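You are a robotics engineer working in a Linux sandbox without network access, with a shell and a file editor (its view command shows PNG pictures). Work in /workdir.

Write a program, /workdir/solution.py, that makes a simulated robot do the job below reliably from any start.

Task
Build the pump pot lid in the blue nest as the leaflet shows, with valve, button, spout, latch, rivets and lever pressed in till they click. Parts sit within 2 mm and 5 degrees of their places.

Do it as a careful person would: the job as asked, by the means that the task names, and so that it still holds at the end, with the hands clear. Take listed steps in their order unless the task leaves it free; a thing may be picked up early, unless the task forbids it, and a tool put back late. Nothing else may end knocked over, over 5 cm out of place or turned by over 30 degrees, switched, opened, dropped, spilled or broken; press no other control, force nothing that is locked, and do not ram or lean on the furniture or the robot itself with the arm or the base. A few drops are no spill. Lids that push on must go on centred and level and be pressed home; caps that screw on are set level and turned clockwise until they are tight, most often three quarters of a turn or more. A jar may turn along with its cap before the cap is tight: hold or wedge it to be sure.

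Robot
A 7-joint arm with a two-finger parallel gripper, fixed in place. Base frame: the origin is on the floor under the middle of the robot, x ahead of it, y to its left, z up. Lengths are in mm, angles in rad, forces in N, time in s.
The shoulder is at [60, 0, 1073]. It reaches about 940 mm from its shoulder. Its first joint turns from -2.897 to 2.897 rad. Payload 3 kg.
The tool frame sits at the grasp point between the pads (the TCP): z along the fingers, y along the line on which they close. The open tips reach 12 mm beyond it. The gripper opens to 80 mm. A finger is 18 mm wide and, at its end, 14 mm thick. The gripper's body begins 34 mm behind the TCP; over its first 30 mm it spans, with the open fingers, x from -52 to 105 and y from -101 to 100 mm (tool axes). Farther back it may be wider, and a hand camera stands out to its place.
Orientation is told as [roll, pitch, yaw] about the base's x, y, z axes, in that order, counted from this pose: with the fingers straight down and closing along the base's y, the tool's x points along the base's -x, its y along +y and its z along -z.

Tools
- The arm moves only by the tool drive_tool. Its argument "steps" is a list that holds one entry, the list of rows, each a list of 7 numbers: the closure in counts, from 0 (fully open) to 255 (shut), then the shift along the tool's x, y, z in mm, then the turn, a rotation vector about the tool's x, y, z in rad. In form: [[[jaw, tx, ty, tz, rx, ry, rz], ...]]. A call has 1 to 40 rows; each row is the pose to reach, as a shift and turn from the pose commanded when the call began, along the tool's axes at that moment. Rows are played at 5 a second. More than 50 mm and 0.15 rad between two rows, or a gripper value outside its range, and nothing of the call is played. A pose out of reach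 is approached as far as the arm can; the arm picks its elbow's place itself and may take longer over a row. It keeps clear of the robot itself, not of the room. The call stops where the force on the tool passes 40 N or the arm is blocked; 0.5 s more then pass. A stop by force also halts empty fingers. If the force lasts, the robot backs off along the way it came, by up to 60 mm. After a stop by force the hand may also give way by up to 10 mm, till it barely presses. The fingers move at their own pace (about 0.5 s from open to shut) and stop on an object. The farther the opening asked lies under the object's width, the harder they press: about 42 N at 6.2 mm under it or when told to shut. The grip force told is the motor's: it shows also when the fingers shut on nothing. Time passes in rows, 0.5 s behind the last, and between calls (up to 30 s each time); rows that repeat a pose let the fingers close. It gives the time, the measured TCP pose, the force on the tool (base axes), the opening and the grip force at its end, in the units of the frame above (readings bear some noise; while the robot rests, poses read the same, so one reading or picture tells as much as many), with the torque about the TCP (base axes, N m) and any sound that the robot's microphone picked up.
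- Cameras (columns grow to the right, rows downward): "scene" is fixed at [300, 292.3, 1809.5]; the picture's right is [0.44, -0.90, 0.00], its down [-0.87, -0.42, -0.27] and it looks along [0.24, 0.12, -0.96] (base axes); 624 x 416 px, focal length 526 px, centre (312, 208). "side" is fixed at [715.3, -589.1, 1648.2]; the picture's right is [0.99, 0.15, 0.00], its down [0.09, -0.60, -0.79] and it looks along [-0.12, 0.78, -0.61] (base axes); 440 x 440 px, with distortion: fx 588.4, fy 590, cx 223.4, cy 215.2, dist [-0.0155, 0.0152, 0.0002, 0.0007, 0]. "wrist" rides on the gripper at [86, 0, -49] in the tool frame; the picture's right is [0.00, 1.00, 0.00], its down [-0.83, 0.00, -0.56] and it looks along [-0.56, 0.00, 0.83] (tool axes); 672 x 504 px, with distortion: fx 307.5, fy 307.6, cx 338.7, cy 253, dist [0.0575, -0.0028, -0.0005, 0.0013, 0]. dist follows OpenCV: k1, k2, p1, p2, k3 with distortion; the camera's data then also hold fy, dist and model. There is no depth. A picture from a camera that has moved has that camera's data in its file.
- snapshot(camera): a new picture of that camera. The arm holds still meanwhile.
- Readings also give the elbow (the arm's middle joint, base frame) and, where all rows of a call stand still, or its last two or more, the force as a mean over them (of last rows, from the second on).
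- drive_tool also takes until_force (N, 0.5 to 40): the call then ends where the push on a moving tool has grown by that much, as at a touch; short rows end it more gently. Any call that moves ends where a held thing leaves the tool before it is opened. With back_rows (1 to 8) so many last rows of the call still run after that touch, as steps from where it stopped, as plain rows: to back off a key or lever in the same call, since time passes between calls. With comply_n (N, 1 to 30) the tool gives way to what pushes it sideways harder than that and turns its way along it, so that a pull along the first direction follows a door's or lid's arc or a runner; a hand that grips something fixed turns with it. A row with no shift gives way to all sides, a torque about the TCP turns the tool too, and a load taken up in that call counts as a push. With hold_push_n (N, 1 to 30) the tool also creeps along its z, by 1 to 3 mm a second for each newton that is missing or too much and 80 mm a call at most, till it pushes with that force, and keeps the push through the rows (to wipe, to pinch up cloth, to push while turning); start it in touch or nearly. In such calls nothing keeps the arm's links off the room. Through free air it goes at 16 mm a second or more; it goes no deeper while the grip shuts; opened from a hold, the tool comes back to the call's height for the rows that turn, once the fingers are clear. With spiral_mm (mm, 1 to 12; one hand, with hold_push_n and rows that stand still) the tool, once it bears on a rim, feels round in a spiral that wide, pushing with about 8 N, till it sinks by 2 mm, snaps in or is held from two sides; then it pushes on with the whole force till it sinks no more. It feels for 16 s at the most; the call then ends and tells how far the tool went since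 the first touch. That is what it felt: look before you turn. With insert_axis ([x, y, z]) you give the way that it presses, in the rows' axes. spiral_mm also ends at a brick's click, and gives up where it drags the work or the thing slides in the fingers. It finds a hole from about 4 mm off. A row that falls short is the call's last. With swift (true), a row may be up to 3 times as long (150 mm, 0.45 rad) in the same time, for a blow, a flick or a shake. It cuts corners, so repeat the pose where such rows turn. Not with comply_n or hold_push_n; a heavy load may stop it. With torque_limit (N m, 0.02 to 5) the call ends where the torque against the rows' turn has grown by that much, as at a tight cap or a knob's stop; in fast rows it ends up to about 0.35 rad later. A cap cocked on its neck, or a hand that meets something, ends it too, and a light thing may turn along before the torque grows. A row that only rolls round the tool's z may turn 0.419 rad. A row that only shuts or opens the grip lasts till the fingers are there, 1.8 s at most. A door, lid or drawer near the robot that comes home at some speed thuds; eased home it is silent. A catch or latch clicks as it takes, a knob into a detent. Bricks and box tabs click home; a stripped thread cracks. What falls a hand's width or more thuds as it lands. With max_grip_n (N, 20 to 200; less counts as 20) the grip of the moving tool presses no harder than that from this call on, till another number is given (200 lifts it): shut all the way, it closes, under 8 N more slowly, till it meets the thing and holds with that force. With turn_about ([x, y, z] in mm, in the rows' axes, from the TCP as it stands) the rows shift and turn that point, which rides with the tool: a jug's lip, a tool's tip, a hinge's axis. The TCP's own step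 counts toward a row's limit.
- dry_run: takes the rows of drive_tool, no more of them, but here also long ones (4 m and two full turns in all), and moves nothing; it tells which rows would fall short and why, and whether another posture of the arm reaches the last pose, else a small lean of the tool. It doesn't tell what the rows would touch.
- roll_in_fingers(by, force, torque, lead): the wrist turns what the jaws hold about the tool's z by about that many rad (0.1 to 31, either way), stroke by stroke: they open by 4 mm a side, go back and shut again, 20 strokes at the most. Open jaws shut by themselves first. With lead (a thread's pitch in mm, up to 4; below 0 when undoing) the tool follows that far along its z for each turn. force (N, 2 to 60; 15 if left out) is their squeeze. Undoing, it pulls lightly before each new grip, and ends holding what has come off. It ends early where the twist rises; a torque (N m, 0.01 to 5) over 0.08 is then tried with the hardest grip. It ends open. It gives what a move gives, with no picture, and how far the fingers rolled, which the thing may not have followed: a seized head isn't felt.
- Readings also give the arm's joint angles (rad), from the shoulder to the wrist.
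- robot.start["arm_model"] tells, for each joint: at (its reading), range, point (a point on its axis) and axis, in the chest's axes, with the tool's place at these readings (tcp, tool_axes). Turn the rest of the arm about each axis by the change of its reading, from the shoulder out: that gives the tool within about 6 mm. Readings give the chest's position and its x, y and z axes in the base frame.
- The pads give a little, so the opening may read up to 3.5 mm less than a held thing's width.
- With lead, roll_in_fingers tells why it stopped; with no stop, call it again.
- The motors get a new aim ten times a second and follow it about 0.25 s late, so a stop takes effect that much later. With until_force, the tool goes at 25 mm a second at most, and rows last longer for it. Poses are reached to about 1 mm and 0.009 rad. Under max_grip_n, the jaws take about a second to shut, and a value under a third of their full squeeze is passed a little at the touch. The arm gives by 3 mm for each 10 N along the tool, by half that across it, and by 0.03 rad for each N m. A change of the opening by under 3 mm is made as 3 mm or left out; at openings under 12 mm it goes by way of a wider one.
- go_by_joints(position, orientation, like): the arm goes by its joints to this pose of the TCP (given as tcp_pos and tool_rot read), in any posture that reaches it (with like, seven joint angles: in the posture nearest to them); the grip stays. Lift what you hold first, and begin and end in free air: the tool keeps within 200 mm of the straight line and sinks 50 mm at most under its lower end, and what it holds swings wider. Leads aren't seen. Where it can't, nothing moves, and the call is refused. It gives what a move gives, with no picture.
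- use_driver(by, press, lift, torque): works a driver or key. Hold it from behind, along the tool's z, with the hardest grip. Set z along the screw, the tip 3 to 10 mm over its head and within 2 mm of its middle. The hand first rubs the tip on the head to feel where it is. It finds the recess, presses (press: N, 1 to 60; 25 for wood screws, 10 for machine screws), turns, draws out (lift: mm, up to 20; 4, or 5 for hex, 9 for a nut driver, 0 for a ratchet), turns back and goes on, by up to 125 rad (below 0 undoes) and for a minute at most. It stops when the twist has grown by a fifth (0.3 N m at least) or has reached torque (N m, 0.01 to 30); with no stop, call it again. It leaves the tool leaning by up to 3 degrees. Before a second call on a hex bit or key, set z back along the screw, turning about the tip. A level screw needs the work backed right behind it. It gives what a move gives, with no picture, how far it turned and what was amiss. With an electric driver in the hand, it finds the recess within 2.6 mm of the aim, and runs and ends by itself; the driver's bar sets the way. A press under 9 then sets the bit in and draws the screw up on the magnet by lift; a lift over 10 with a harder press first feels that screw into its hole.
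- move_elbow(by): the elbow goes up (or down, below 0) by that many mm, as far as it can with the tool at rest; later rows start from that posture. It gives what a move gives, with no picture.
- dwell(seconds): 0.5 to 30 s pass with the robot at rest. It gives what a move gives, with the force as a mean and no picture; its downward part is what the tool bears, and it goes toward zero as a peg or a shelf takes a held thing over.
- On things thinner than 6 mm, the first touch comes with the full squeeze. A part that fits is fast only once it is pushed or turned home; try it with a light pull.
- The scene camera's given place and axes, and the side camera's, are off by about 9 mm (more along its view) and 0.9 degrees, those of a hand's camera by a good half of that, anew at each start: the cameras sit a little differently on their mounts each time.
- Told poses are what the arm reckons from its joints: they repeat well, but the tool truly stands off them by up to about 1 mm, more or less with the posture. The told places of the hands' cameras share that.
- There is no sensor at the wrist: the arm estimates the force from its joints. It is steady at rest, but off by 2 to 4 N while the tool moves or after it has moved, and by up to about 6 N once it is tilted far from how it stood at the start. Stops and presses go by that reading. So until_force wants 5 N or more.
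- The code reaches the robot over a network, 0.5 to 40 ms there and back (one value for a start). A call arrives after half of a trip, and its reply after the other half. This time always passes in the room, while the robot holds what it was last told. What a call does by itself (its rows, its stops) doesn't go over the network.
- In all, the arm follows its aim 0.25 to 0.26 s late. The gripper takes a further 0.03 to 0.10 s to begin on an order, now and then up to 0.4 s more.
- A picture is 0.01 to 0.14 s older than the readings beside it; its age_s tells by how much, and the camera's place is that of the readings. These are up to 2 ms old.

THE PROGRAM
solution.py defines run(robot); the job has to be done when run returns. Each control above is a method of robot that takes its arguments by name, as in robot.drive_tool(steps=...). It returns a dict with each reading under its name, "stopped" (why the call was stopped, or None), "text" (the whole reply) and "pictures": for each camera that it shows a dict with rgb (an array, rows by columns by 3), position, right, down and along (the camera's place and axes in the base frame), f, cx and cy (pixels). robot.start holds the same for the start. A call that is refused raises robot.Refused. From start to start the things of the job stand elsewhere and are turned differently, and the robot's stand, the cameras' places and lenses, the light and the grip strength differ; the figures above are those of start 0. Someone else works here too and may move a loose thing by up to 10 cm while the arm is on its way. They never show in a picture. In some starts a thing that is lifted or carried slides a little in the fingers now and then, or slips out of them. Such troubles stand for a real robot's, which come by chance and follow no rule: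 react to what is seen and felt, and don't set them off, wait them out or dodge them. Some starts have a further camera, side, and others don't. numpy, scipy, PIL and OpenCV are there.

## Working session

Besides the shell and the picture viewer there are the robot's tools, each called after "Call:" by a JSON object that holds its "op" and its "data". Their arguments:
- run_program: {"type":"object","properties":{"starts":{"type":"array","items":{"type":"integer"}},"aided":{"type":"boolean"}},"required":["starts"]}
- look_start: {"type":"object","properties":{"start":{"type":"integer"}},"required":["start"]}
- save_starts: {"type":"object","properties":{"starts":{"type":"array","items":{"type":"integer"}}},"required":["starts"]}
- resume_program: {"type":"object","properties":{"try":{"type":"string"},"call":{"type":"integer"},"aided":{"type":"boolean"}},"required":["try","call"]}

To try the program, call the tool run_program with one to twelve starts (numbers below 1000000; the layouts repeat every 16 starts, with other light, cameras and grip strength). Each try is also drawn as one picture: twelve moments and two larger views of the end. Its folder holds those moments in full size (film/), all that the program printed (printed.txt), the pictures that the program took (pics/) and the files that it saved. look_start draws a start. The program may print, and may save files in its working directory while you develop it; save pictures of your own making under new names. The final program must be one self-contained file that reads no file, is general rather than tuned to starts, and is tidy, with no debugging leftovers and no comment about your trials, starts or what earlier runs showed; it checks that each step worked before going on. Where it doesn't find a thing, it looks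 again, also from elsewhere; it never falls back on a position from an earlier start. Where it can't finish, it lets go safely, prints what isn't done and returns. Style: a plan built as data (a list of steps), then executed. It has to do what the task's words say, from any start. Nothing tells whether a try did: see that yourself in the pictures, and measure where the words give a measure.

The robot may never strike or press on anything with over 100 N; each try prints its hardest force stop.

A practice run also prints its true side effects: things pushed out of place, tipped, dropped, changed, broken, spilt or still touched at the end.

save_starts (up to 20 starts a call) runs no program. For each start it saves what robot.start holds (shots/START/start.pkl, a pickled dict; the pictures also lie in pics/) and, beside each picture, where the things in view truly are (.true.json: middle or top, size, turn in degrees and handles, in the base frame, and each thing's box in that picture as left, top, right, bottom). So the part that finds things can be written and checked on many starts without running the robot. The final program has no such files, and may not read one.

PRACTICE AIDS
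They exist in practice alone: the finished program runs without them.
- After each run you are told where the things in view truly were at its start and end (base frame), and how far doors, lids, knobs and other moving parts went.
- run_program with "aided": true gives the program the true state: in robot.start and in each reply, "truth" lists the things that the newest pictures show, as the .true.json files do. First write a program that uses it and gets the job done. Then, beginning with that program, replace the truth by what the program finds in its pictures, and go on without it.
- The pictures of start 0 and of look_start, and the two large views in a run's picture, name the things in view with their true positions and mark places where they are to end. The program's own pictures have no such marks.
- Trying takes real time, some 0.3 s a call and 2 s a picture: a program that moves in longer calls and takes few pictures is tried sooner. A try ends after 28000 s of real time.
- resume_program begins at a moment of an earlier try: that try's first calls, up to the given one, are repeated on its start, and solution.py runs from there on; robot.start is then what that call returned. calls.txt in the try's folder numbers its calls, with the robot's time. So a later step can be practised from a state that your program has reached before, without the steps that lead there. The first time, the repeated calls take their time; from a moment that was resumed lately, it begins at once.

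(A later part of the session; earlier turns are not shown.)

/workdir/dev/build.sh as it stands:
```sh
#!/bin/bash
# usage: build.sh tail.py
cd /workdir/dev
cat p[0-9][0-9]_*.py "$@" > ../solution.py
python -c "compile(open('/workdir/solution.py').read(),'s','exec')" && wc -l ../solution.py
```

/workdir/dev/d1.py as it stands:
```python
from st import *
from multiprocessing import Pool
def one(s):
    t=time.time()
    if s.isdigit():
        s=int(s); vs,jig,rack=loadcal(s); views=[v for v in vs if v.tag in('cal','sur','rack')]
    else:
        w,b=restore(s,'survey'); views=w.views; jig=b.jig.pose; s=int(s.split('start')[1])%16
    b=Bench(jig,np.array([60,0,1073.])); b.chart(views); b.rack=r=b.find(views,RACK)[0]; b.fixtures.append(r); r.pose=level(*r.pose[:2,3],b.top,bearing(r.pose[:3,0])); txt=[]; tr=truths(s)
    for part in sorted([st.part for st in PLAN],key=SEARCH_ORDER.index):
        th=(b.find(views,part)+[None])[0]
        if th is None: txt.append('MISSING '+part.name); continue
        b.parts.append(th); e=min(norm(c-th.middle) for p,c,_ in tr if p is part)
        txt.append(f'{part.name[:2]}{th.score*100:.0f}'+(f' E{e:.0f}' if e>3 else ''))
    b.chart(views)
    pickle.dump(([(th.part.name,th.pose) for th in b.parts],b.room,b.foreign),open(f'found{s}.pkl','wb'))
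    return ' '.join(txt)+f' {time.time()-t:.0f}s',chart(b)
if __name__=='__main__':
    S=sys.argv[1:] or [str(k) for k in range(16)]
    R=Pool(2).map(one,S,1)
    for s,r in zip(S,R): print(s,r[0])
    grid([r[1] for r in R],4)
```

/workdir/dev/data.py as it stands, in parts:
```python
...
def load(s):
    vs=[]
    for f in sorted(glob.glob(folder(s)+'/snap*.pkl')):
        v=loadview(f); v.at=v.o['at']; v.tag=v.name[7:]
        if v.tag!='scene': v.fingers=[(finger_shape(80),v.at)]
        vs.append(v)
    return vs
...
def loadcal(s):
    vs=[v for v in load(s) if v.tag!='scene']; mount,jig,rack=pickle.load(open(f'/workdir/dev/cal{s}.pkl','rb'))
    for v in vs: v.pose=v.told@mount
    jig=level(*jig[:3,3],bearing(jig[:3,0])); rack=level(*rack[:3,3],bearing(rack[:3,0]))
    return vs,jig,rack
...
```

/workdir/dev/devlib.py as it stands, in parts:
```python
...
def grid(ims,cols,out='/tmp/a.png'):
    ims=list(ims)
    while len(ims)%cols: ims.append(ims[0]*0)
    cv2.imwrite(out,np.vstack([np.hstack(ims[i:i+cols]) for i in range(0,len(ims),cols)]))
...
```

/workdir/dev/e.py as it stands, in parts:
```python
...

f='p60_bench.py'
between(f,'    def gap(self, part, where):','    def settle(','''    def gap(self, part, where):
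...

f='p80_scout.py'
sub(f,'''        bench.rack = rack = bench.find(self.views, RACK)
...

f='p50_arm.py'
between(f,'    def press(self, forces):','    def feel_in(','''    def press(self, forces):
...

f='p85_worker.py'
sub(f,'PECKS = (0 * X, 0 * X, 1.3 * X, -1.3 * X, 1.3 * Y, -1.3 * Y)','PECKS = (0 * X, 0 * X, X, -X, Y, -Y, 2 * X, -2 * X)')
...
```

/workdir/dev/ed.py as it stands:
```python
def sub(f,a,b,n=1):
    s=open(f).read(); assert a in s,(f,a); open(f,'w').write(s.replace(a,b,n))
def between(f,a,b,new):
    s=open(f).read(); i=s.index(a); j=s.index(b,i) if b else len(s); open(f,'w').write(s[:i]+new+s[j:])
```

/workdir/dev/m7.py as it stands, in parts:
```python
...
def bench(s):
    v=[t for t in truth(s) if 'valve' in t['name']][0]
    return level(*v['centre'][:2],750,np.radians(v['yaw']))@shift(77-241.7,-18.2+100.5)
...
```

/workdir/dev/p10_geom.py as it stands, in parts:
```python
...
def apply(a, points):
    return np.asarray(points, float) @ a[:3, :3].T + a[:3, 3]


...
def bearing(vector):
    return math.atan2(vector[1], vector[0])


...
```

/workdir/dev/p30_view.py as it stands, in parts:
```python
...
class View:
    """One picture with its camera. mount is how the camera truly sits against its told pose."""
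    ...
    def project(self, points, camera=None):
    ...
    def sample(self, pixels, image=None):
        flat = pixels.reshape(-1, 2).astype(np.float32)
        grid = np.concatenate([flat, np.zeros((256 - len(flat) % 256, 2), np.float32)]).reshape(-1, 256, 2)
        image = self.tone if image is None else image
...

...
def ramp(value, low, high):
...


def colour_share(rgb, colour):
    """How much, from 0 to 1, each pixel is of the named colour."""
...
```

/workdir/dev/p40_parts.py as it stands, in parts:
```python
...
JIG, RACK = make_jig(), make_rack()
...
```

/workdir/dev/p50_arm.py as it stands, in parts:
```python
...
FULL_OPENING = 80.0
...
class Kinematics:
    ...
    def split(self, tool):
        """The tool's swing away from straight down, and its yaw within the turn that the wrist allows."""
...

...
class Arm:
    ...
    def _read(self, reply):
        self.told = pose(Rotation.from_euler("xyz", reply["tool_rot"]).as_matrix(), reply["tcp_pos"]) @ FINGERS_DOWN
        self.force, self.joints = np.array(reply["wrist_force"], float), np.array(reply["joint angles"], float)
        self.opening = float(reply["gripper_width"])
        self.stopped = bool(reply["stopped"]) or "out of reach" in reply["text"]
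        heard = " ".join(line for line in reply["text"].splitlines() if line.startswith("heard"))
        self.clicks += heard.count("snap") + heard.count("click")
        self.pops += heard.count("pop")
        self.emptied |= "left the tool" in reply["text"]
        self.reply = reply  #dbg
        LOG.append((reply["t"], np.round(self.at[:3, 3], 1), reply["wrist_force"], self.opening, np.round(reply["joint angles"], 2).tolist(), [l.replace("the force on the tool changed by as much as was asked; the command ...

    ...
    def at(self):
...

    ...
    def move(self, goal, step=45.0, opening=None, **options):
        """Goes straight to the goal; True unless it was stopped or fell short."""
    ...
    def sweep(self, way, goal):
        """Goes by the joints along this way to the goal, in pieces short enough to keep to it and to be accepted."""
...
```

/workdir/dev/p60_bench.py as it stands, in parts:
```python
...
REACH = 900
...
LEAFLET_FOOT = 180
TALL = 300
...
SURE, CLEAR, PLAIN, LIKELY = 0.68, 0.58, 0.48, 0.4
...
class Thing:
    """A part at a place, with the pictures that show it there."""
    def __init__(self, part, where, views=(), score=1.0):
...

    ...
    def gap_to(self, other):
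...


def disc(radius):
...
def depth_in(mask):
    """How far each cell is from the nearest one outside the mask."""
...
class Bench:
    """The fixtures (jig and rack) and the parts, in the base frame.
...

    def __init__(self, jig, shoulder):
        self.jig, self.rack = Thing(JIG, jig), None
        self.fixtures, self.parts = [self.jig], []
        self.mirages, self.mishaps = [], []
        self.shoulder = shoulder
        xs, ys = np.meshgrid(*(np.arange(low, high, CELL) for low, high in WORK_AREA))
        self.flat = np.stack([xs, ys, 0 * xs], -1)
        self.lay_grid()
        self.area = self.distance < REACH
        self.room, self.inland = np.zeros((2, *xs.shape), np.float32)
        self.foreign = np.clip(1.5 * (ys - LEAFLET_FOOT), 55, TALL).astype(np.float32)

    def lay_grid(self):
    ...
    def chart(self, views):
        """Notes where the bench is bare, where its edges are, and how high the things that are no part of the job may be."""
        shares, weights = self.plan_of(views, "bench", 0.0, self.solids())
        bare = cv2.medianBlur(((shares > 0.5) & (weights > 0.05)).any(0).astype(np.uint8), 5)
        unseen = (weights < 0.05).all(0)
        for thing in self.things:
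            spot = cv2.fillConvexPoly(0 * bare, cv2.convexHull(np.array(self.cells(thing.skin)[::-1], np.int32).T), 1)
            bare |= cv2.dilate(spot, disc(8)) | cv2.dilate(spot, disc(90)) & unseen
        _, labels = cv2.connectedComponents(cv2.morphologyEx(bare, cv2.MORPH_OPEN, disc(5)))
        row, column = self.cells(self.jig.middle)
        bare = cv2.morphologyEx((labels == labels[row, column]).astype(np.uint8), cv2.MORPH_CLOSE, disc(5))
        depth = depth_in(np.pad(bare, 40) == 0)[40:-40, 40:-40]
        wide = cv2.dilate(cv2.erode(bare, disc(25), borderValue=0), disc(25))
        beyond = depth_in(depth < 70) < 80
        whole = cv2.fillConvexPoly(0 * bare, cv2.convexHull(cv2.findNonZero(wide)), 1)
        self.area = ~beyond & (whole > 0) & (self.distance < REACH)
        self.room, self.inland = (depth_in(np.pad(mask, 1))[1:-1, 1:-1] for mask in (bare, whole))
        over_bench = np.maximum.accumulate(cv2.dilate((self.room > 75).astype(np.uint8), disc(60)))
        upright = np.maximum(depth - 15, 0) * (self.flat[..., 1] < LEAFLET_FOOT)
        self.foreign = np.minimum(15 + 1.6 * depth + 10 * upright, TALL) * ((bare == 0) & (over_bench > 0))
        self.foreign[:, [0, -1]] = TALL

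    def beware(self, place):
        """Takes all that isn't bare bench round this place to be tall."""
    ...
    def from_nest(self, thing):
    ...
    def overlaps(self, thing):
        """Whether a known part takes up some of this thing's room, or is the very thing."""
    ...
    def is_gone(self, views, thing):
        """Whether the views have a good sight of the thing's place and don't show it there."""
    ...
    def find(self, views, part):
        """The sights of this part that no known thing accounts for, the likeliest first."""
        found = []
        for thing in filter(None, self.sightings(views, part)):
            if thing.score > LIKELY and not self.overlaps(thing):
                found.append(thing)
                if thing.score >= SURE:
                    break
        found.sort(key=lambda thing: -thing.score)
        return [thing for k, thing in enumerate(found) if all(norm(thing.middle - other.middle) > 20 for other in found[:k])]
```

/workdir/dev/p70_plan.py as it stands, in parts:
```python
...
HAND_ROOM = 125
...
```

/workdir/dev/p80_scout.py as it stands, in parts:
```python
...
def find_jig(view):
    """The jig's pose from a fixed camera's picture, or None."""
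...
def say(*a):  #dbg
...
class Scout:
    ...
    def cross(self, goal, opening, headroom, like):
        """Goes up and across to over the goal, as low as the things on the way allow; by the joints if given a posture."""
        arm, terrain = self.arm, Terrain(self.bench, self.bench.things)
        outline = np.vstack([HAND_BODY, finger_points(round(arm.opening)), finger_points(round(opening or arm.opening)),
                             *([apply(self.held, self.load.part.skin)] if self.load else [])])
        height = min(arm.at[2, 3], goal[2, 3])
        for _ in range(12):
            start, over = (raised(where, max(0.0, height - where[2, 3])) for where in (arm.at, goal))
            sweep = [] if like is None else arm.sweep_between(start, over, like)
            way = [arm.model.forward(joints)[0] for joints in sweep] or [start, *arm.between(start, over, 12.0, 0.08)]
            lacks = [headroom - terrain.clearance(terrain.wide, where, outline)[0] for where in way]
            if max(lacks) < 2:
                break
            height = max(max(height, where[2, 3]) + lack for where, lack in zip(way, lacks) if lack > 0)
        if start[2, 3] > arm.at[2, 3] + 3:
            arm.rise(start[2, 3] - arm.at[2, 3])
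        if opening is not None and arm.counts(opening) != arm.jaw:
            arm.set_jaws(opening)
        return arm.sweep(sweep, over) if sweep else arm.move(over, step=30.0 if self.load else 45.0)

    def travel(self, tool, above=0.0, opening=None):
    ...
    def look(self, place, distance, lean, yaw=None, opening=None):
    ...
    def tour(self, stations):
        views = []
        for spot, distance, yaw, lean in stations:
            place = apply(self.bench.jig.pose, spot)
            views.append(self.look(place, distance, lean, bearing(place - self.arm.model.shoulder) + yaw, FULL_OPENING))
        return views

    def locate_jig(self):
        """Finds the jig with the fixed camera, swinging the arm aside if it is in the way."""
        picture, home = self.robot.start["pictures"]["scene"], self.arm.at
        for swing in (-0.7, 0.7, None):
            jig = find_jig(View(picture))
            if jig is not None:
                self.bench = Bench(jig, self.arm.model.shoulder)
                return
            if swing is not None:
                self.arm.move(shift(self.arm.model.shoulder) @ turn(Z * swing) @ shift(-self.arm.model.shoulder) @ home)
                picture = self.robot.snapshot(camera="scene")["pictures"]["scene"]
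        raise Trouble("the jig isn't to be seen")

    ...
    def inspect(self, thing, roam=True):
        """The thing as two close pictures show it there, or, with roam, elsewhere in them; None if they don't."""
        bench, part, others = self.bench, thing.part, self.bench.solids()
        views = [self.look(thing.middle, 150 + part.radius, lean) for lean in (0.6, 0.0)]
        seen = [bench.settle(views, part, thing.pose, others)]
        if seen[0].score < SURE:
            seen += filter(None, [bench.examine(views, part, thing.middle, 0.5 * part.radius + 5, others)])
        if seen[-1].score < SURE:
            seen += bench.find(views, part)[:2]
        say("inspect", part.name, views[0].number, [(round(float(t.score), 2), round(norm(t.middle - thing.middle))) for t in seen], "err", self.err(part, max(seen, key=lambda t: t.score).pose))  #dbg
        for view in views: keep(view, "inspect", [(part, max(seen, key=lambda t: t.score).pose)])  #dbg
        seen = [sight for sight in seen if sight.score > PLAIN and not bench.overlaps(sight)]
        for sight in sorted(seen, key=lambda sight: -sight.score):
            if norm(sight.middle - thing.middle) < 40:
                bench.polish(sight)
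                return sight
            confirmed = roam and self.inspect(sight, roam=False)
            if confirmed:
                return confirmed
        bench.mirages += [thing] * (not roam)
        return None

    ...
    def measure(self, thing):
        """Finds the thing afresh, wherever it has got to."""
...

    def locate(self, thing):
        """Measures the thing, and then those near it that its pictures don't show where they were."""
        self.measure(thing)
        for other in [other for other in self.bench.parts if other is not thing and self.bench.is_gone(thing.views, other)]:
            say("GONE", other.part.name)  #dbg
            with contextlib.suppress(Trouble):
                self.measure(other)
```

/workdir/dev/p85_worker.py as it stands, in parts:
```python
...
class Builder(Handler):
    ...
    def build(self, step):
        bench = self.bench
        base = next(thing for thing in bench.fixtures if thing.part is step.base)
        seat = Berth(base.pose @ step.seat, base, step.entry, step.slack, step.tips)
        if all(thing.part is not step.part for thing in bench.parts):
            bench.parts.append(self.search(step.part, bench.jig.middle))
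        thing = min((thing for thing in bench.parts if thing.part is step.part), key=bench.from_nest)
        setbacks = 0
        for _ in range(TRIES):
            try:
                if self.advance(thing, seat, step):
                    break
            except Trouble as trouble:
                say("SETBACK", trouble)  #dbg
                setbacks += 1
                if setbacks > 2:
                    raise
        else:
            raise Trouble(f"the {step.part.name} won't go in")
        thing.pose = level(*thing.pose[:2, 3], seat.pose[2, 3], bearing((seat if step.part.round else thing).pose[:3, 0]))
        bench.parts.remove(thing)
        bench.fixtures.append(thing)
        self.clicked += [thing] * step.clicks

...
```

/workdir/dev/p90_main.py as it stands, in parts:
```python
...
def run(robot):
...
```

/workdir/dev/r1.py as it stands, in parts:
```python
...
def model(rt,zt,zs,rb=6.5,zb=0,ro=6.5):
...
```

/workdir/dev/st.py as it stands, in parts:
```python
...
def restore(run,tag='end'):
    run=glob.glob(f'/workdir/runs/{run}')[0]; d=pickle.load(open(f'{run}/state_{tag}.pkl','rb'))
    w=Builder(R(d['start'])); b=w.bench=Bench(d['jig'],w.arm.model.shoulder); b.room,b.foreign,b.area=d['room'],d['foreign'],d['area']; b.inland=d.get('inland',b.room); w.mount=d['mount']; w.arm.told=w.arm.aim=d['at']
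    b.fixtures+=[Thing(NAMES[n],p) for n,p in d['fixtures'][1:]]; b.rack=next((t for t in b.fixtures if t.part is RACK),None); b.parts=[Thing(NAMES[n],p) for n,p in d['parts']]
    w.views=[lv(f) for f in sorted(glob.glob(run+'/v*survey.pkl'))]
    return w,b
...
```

```bash
cd /workdir/dev; grep -h "stopped" ../runs/02*/log.txt | sed 's/.*\[\(.stopped[^]]*\)\]/\1/' | sed 's/[0-9.]\+/N/g' | sort | uniq -c | sort -rn | head; python - <<'E'
from ed import *
f='p50_arm.py'
sub(f,'''        heard = " ".join''','''        self.knocked = "passed its limit" in reply["text"] or "blocked" in reply["text"]
        heard = " ".join''')
f='p80_scout.py'
sub(f,'''        return arm.sweep(sweep, over) if sweep else arm.move(over, step=30.0 if self.load else 45.0)
''','''        arrived = arm.sweep(sweep, over) if sweep else arm.move(over, step=30.0 if self.load else 45.0)
        if arm.knocked:
            self.bench.beware(arm.at[:3, 3])
            arm.sweep([arm.joints, sweep[0]], start) if sweep else arm.move(start)
        return arrived
''')
sub(f,'''            place = apply(self.bench.jig.pose, spot)
            views.append(self.look(place, distance, lean, bearing(place - self.arm.model.shoulder) + yaw, FULL_OPENING))
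''','''            place = apply(self.bench.jig.pose, spot)
            with contextlib.suppress(Trouble):
                views.append(self.look(place, distance, lean, bearing(place - self.arm.model.shoulder) + yaw, FULL_OPENING))
''')
sub(f,'''        views = [self.look(thing.middle, 150 + part.radius, lean) for lean in (0.6, 0.0)]
        seen = [bench''','''        try:
            views = [self.look(thing.middle, 150 + part.radius, lean) for lean in (0.6, 0.0)]
        except Trouble:
            bench.mirages.append(thing)
            return None
        seen = [bench''')
sub(f,'''    def locate(self, thing):
        """Measures the thing, and then those near it that its pictures don't show where they were."""
        self.measure(thing)
        for other in [other for other in self.bench.parts if other is not thing and self.bench.is_gone(thing.views, other)]:
            say("GONE", other.part.name)  #dbg
            with contextlib.suppress(Trouble):
                self.measure(other)
''','''    def check(self, things):
        for thing in list(things):
            say("CHECK", thing.part.name)  #dbg
            with contextlib.suppress(Trouble):
                self.measure(thing)

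    def locate(self, thing):
        """Measures the thing, and then those near it that its pictures don't show where they were."""
        self.measure(thing)
        self.check(other for other in self.bench.parts if other is not thing and self.bench.is_gone(thing.views, other))
''')
f='p85_worker.py'
sub(f,'''                if setbacks > 2:
                    raise
''','''                if setbacks > 2:
                    raise
                self.check(other for other in bench.parts if other is not thing and thing.gap_to(other) < HAND_ROOM)
''')
E
sed -i 's/^def restore(run,tag=.end.):/def restore(run,tag="end"):/' st.py; python - <<'E'
from ed import *
sub('/workdir/dev/st.py',"b.room,b.foreign,b.area=d['room'],d['foreign'],d['area']; b.inland=d.get('inland',b.room);","pad=lambda a: np.pad(a,((0,0),((b.area.shape[1]-a.shape[1])//2,)*2)); b.room,b.foreign,b.area,b.inland=[pad(a) for a in (d['room'],d['foreign'],d['area'],d.get('inland',d['room']))];")
E
./build.sh; export OMP_NUM_THREADS=1; time python d1.py 023_start48 $(seq 1 15)
```

```text
    168 'stopped in row N: touch'
      6 'stopped: the held thing left the tool'
      4 'stopped in row N: the held thing left the tool'
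      3 'stopped: the force on the tool passed its limit at N N (the readings are from after the stop)'
      3 'stopped in row N: the force on the tool passed its limit at N N (the readings are from after the stop)'
      2 N [N N N] [N, N, N] N [N, N, N, N, N, N, -N] ['the tool went since the first touch: [-N, N, -N]', 'stopped in row N: it sank and bears again, or is held from two sides']
      2 N [N N N] [-N, N, N] N [N, N, -N, N, -N, N, N] ['the tool went since the first touch: [-N, N, -N]', 'stopped in row N: it sank and bears again, or is held from two sides']
      2 N [N N N] [-N, -N, N] N [N, N, N, N, -N, N, N] ['heard: snap', 'stopped in row N: the force on the tool passed its limit at N N (the readings are from after the stop)']
      2 N [N N N] [-N, -N, N] N [N, N, N, N, -N, N, -N] ['heard: snap', 'stopped in row N: the force on the tool passed its limit at N N (the readings are from after the stop)']
      1 N [N N N] [N, N, N] N [N, N, N, N, N, N, -N] ['the tool went since the first touch: [N, N, -N]', 'stopped in row N: it sank and bears again, or is held from two sides']
2239 ../solution.py
023_start48 co84 ho73 be77 bu70 la81 le83 va68 sp75 sp70 E643 ri87 ri85 ri84 19s
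1 co66 ho62 be74 bu72 la78 le78 va71 sp85 sp71 ri81 ri78 ri75 20s
2 co86 ho78 be80 bu81 la69 E613 le86 va72 sp60 sp80 ri88 ri81 ri85 42s
3 co88 ho74 be84 bu75 la85 le77 va70 sp71 sp78 ri87 ri85 ri86 22s
4 co85 ho76 be87 bu65 la78 le80 va77 sp69 sp57 E3 ri86 ri80 ri74 84s
5 co73 ho64 be68 bu72 la80 E4 le79 va74 sp76 sp79 ri87 ri86 ri83 28s
6 co88 ho72 be74 bu65 la81 le80 va69 sp78 sp74 ri84 ri84 ri75 33s
7 co85 ho82 be81 bu79 la82 le79 va76 sp68 sp81 ri89 ri76 ri72 29s
8 co69 ho60 be70 bu54 la65 le77 va70 sp65 sp71 ri80 ri80 ri64 62s
9 co88 ho81 be82 bu82 la79 le80 va76 sp75 sp74 ri85 ri87 ri86 16s
10 co80 ho66 be81 bu80 la82 le82 va77 sp77 sp79 ri88 ri83 ri77 20s
11 co86 ho69 be86 bu72 la79 le79 va71 sp80 sp76 ri85 ri83 ri85 15s
12 co58 ho78 be86 bu70 la79 le81 va79 sp67 sp75 ri85 ri83 ri82 27s
13 co71 ho69 be85 bu66 la75 le82 va76 sp66 sp70 ri82 ri78 ri84 90s
14 co81 ho75 be77 bu65 la74 le80 va77 sp66 sp78 ri87 ri85 ri64 54s
15 co87 ho80 be88 bu72 la83 le82 va71 sp73 sp78 ri85 ri83 ri78 17s
real	4m52.867s
user	9m27.946s
sys	0m5.503s
```

View /tmp/a.png

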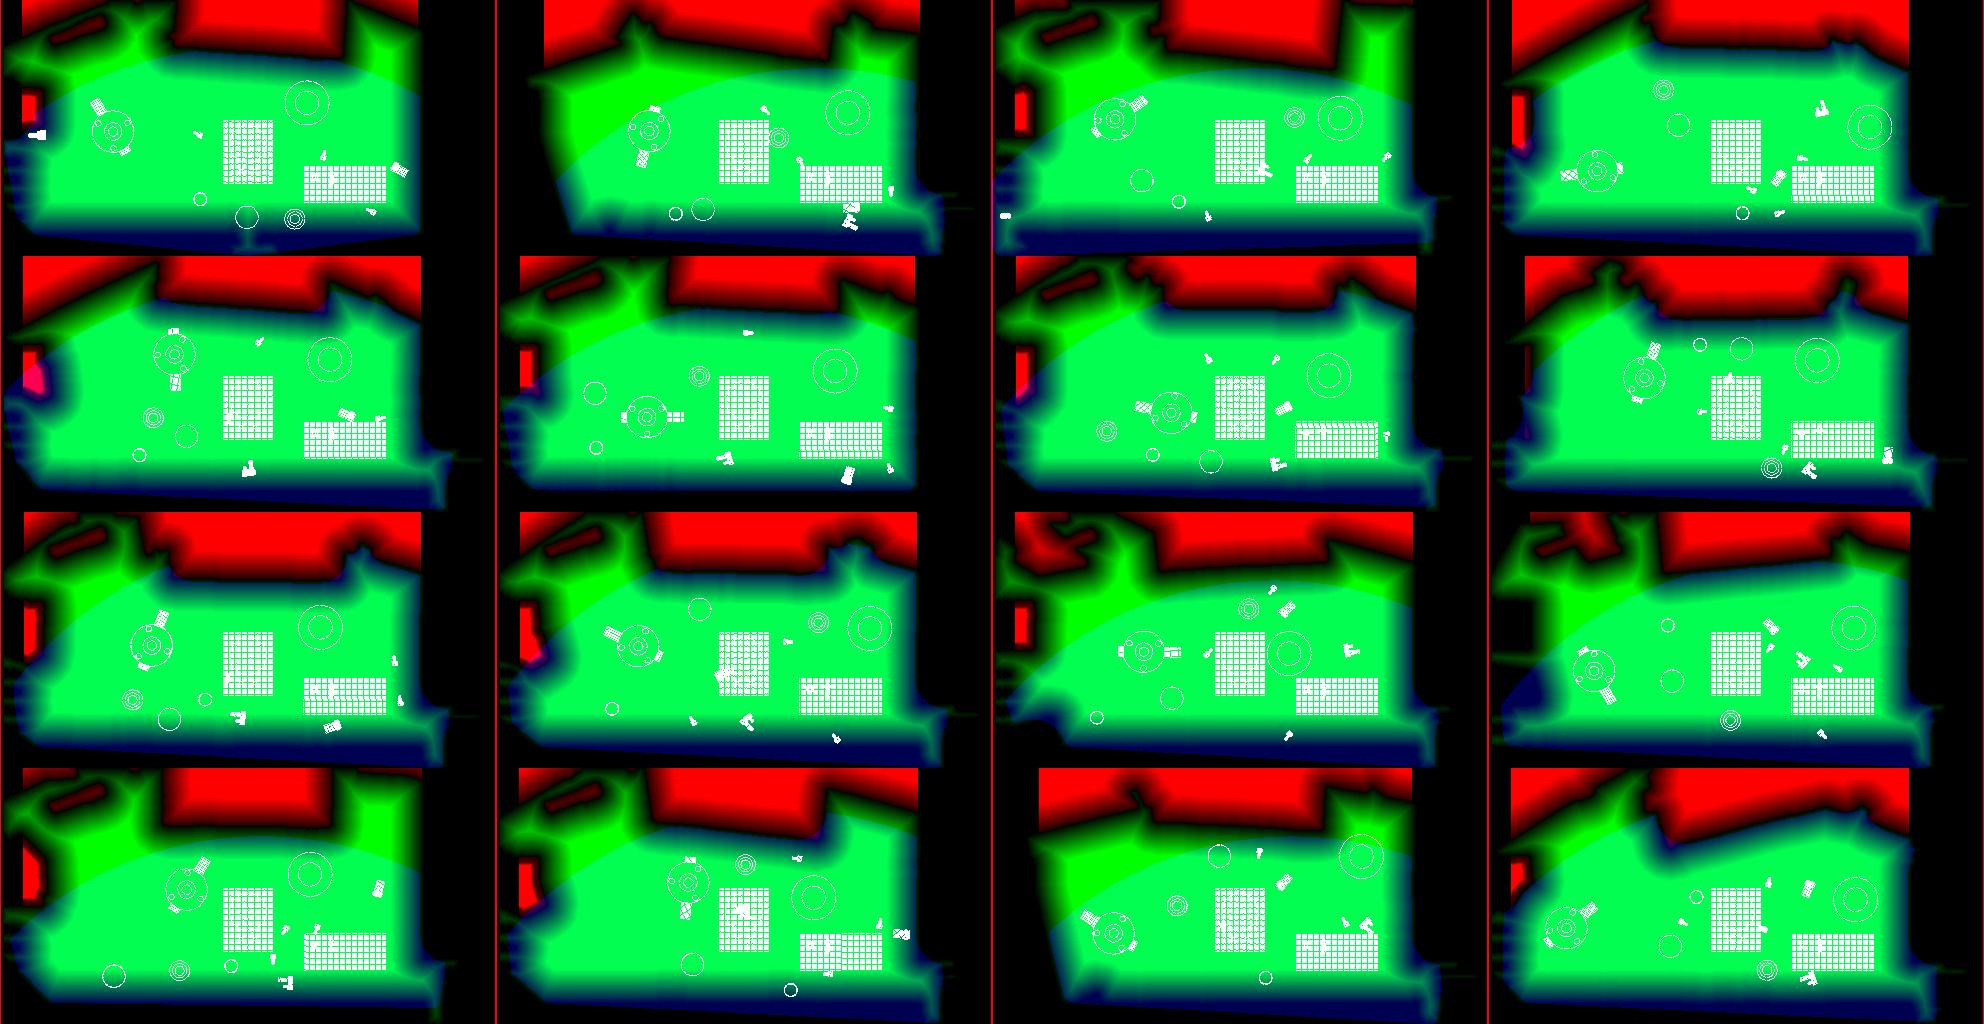

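```bash
cd /workdir/dev; python - <<'E'
from ed import *
f='p60_bench.py'
sub(f,'''    def __init__(self, jig, shoulder):
''','''    def __init__(self, jig, shoulder, overview):
''')
sub(f,'''        self.area = self.distance < REACH
        self.room''','''        self.area = self.distance < REACH
        green = overview.sample(overview.project(self.grid), colour_share(overview.rgb, "bench")) > 0.5
        self.expanse = depth_in(cv2.morphologyEx(green.astype(np.uint8), cv2.MORPH_CLOSE, disc(12))) > 75
        self.room''')
sub(f,'''cv2.dilate((self.room > 75).astype(np.uint8), disc(60)))''','''cv2.dilate((self.expanse | (self.room > 75)).astype(np.uint8), disc(55)))''')
sub(f,'''            if thing.score > LIKELY and not self.overlaps(thing):
''','''            thing.score *= 1 - 0.3 * ramp(self.from_nest(thing), 430, 500)
            if thing.score > LIKELY and not self.overlaps(thing):
''')
sub(f,'''        """The sights of this part that no known thing accounts for, the likeliest first."""''','''        """The sights of this part that no known thing accounts for, the likeliest first; outlying ones count less."""''')
f='p80_scout.py'
sub(f,'''            jig = find_jig(View(picture))
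            if jig is not None:
                self.bench = Bench(jig, self.arm.model.shoulder)
''','''            view = View(picture)
            jig = find_jig(view)
            if jig is not None:
                self.bench = Bench(jig, self.arm.model.shoulder, view)
''')
sub('st.py',"b=w.bench=Bench(d['jig'],w.arm.model.shoulder);","b=w.bench=Bench(d['jig'],w.arm.model.shoulder,scene(int(run.split('start')[1])%16));")
sub('st.py',"def restore(","def scene(s): return next(v for v in load(s) if v.tag=='scene')\ndef restore(")
sub('d1.py',"b=Bench(jig,np.array([60,0,1073.]))","b=Bench(jig,np.array([60,0,1073.]),scene(s))")
E
grep -n "Bench(" *.py | cut -c1-150; ./build.sh; export OMP_NUM_THREADS=1; cat > c2.py <<'E'
from st import *
ims=[]
for s in range(16):
    vs,jig,rack=loadcal(s); views=[v for v in vs if v.tag in('cal','sur','rack')]
    sc=scene(s); j0=find_jig(sc)
    b=Bench(j0 if j0 is not None else jig,np.array([60,0,1073.]),sc); b.jig.pose=jig; b.lay_grid(); b.rack=Thing(RACK,rack); b.fixtures.append(b.rack)
    b.parts=[Thing(NAMES[n],p) for n,p in pickle.load(open(f'found{s}.pkl','rb'))[0]]
    b.chart(views); im=chart(b); im[b.expanse[::-1],0]=200; ims.append(im)
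grid(ims,4)
E
python c2.py
```

```text
d1.py:9:    b=Bench(jig,np.array([60,0,1073.]),scene(s)); b.chart(views); b.rack=r=b.find(views,RACK)[0]; b.fixtures.append(r); r.pose=level(*r.pose[:
d2.py:5:    b=Bench(jig,np.array([60,0,1073.])); b.chart(views); b.rack=Thing(RACK,rack); b.fixtures.append(b.rack)
d3.py:6:    b=Bench(jig,np.array([60,0,1073.])); b.rack=Thing(RACK,rack); b.fixtures.append(b.rack); b.parts=[Thing(NAMES[n],p) for n,p in found]; b.c
d4.py:4:b=Bench(jig,np.array([60,0,1073.])); part=SPOUT; others=b.solids()
d5.py:3:b=Bench(jig,np.array([60,0,1073.])); c=apply(jig,(0,-4,21)); part=SPOUT; others=b.solids()
d6.py:25:b=Bench(jig,np.array([60,0,1073.])); c=apply(jig,(0,-4,21)); others=b.solids()
p80_scout.py:127:                self.bench = Bench(jig, self.arm.model.shoulder, view)
s1.py:22:    w=Dry(R(s)); b=w.bench=Bench(jig,w.arm.model.shoulder); b.rack=Thing(RACK,rack); b.fixtures.append(b.rack); b.room,b.foreign=room,foreign
st.py:7:    w=Builder(R(d['start'])); b=w.bench=Bench(d['jig'],w.arm.model.shoulder,scene(int(run.split('start')[1])%16)); pad=lambda a: np.pad(a,((0,
2243 ../solution.py
```

View /tmp/a.png

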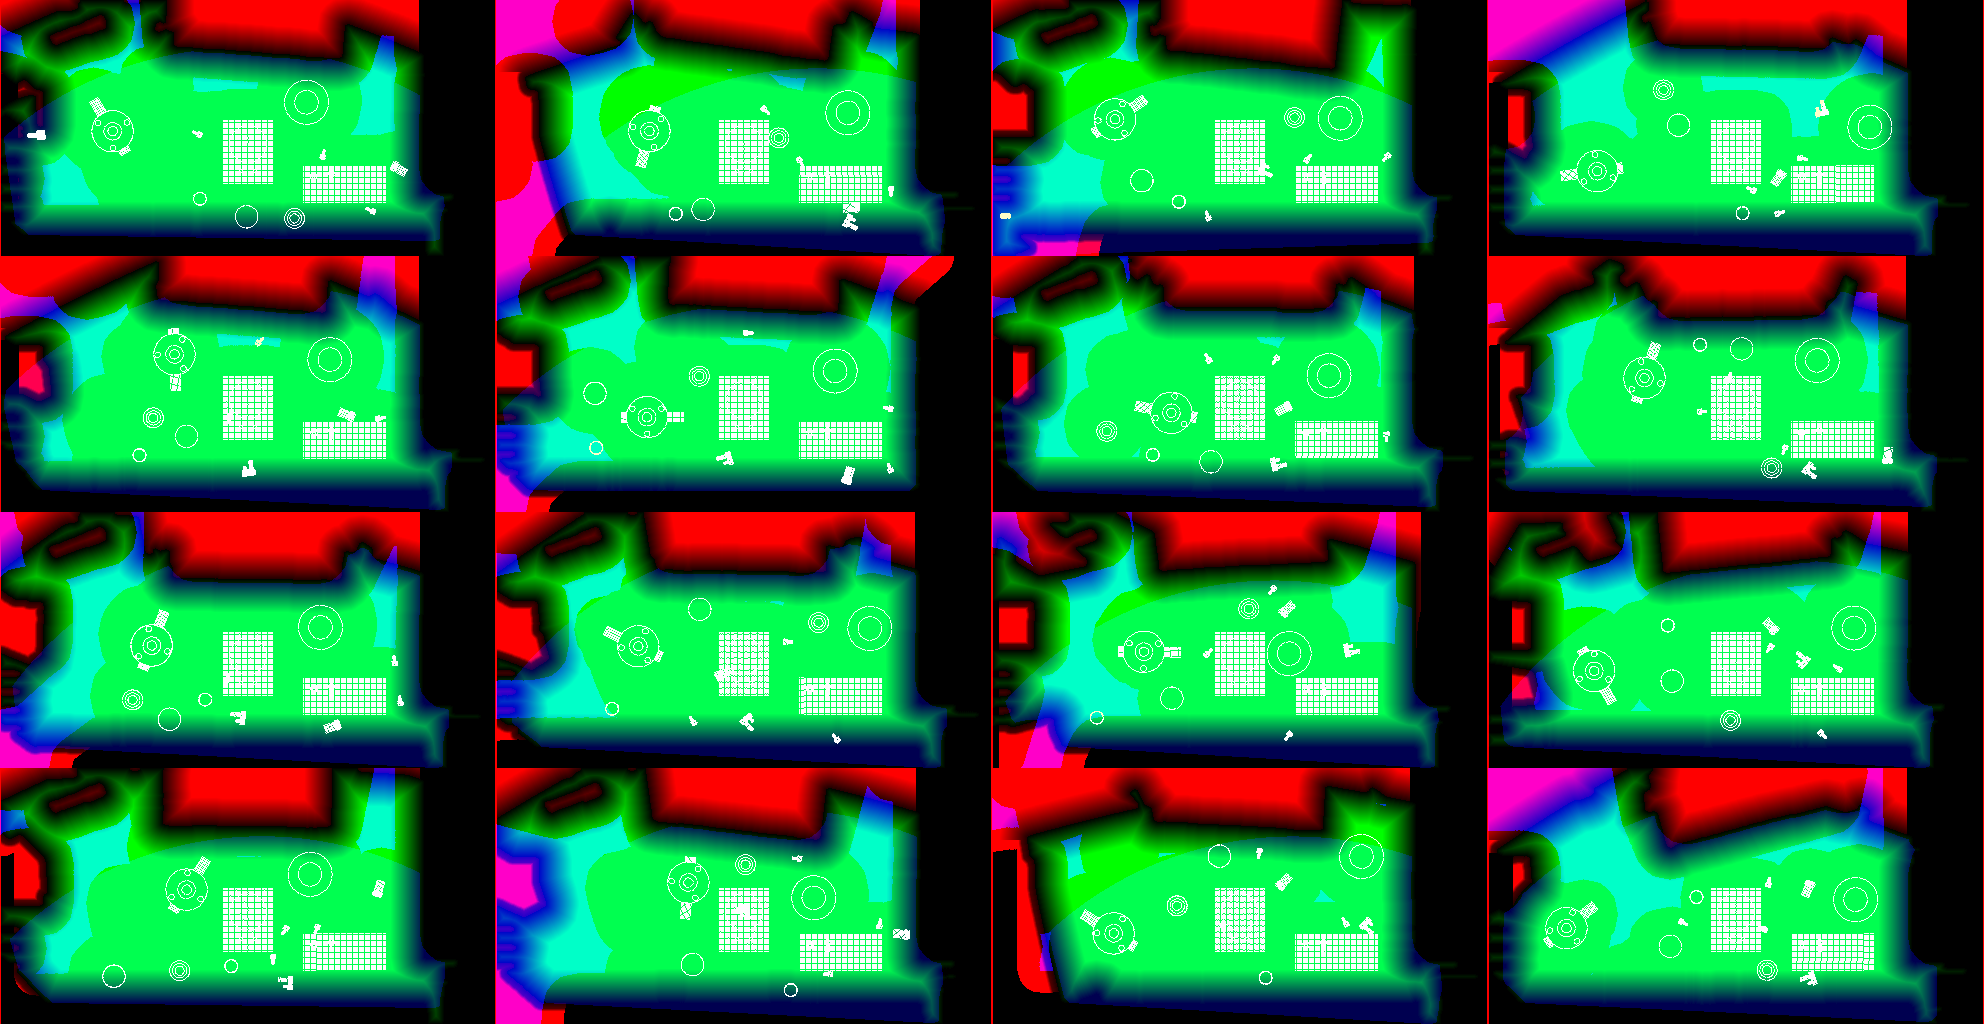

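```bash
cd /workdir/dev; python - <<'E'
from ed import *
f='p60_bench.py'
sub(f,'''    def __init__(self, jig, shoulder, overview):
''','''    def __init__(self, jig, shoulder):
''')
between(f,'        green = overview','        self.room, self.inland = np.zeros','')
between(f,'        over_bench = np.max','        self.foreign[:, [0, -1]]','''        behind_open_bench = np.maximum.accumulate(cv2.dilate((self.room > 75).astype(np.uint8), disc(60)))
        in_a_bay = np.maximum.accumulate(bare) & np.maximum.accumulate(bare[::-1])[::-1]
        taken = (behind_open_bench | in_a_bay) & (bare == 0)
        taken |= cv2.dilate(taken & (depth > 20), disc(100)) & (bare == 0)
        upright = np.maximum(depth - 15, 0) * (self.flat[..., 1] < LEAFLET_FOOT)
        self.foreign = np.minimum(15 + 1.6 * depth + 10 * upright, TALL) * taken
''')
f='p80_scout.py'
sub(f,'''            view = View(picture)
            jig = find_jig(view)
            if jig is not None:
                self.bench = Bench(jig, self.arm.model.shoulder, view)
''','''            jig = find_jig(View(picture))
            if jig is not None:
                self.bench = Bench(jig, self.arm.model.shoulder)
''')
sub('st.py',",scene(int(run.split('start')[1])%16));",");")
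sub('d1.py',",scene(s))",")")
E
./build.sh; export OMP_NUM_THREADS=1; cat > c2.py <<'E'
from st import *
ims=[]
for r in sorted(glob.glob('/workdir/runs/02[23]_*/state_survey.pkl')):
    w,b=restore(r.split('/')[3],'survey'); b.parts=[t for t in b.parts if b.from_nest(t)<480]
    b.chart(w.views); ims.append(chart(b)); print(r.split('/')[3],b.foreign.dtype,end=' ')
grid(ims,4)
E
python c2.py
```

```text
2243 ../solution.py
022_start32 float32 022_start33 float32 022_start34 float32 022_start35 float32 022_start36 float32 022_start37 float32 022_start40 float32 022_start42 float32 022_start44 float32 022_start45 float32 023_start43 float32 023_start46 float32 023_start48 float32 023_start50 float32 023_start51 float32 023_start58 float32 
```

View /tmp/a.png

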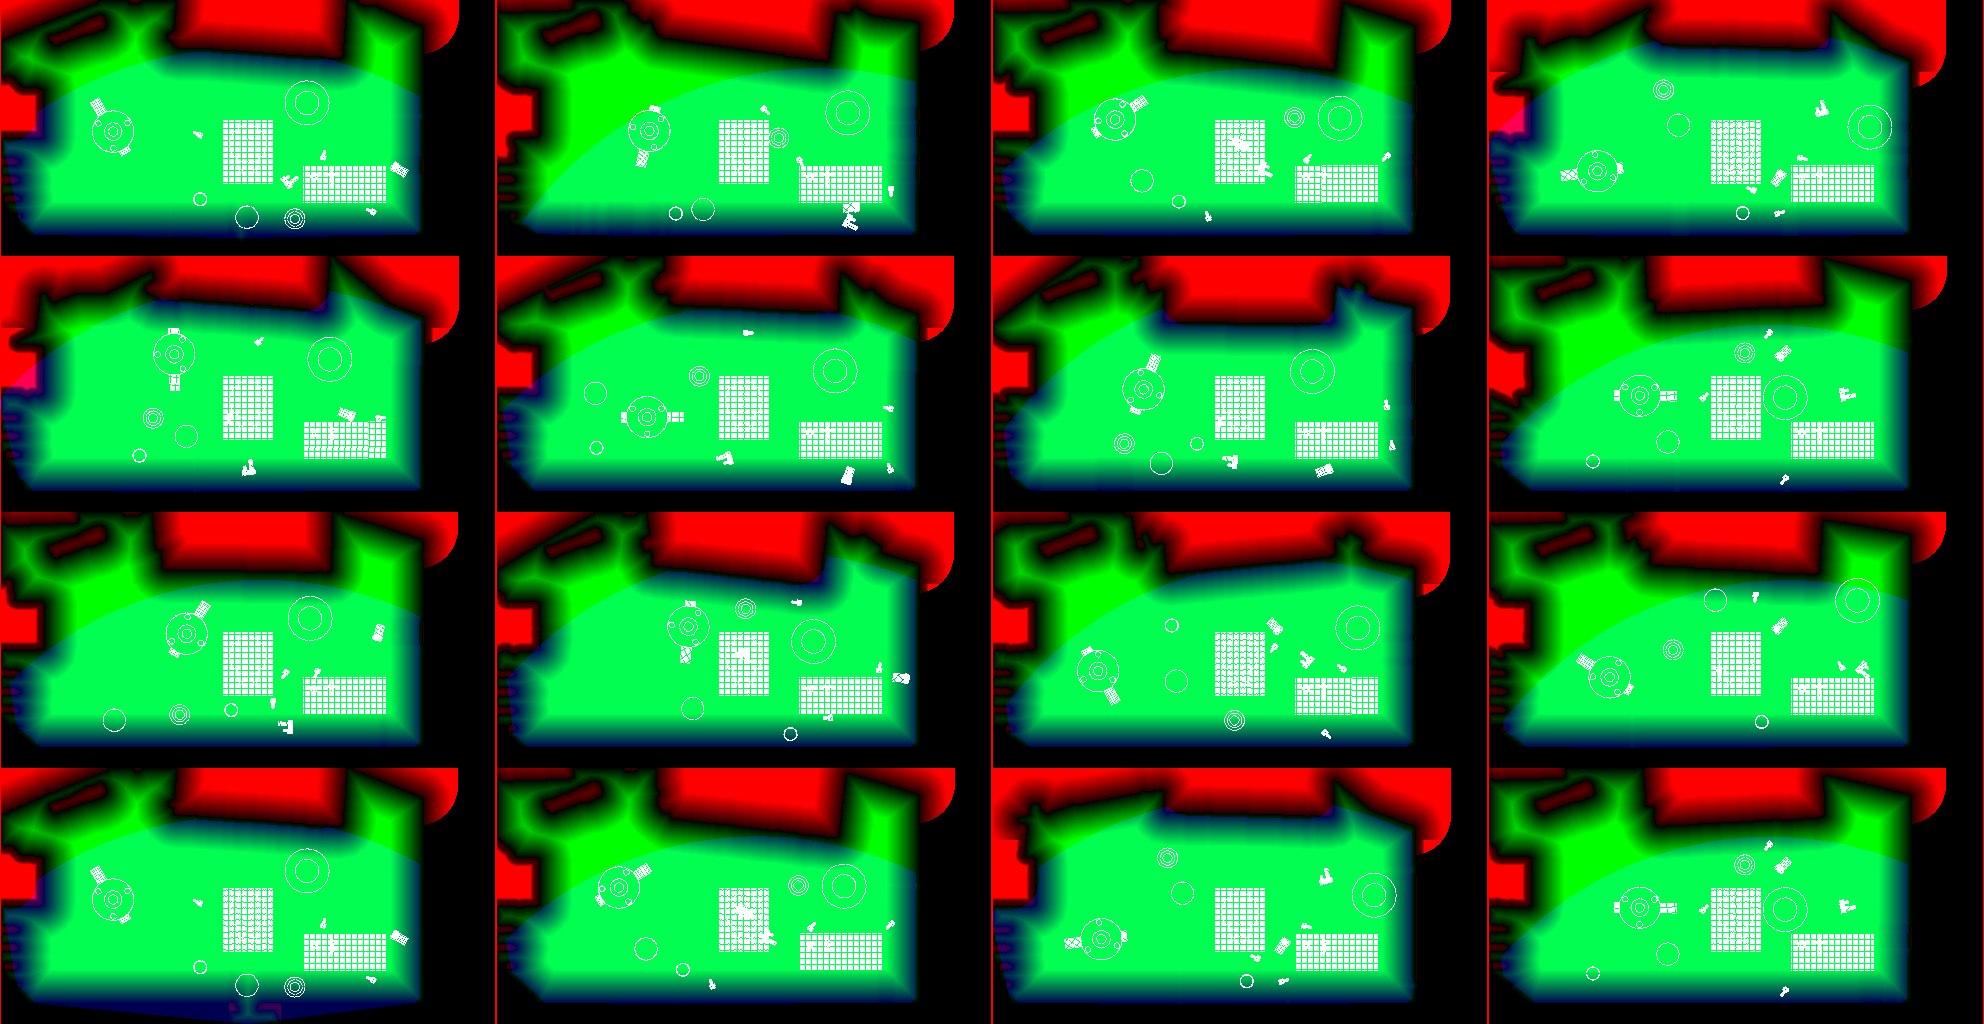

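```bash
cd /workdir/dev; python - <<'E'
from ed import *
f='p60_bench.py'
between(f,'        in_a_bay =','        self.foreign = np.minimum(15','''        in_a_bay = np.maximum.accumulate(wide) & np.maximum.accumulate(wide[::-1])[::-1]
        upright = np.maximum(depth - 15, 0) * (self.flat[..., 1] < LEAFLET_FOOT)
        taken = behind_open_bench | in_a_bay
        taken = (taken | cv2.dilate(taken & (upright > 3), disc(100))) & (bare == 0)
''')
E
./build.sh; export OMP_NUM_THREADS=1; python c2.py; python d1.py 023_start48 2 023_start50 023_start51; python c2.py >/dev/null
```

```text
2243 ../solution.py
022_start32 float32 022_start33 float32 022_start34 float32 022_start35 float32 022_start36 float32 022_start37 float32 022_start40 float32 022_start42 float32 022_start44 float32 022_start45 float32 023_start43 float32 023_start46 float32 023_start48 float32 023_start50 float32 023_start51 float32 023_start58 float32 023_start48 co84 ho73 be77 bu70 la81 le83 va68 sp75 sp49 E643 ri87 ri85 ri84 57s
2 co86 ho78 be80 bu81 la71 E4 le86 va72 sp60 sp80 ri88 ri81 ri85 49s
023_start50 co81 ho77 be89 bu79 la65 E4 le78 va72 sp76 sp82 ri85 ri85 ri77 40s
023_start51 co88 ho78 be84 bu78 la85 le81 va70 sp60 sp83 ri86 ri87 ri87 27s
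```

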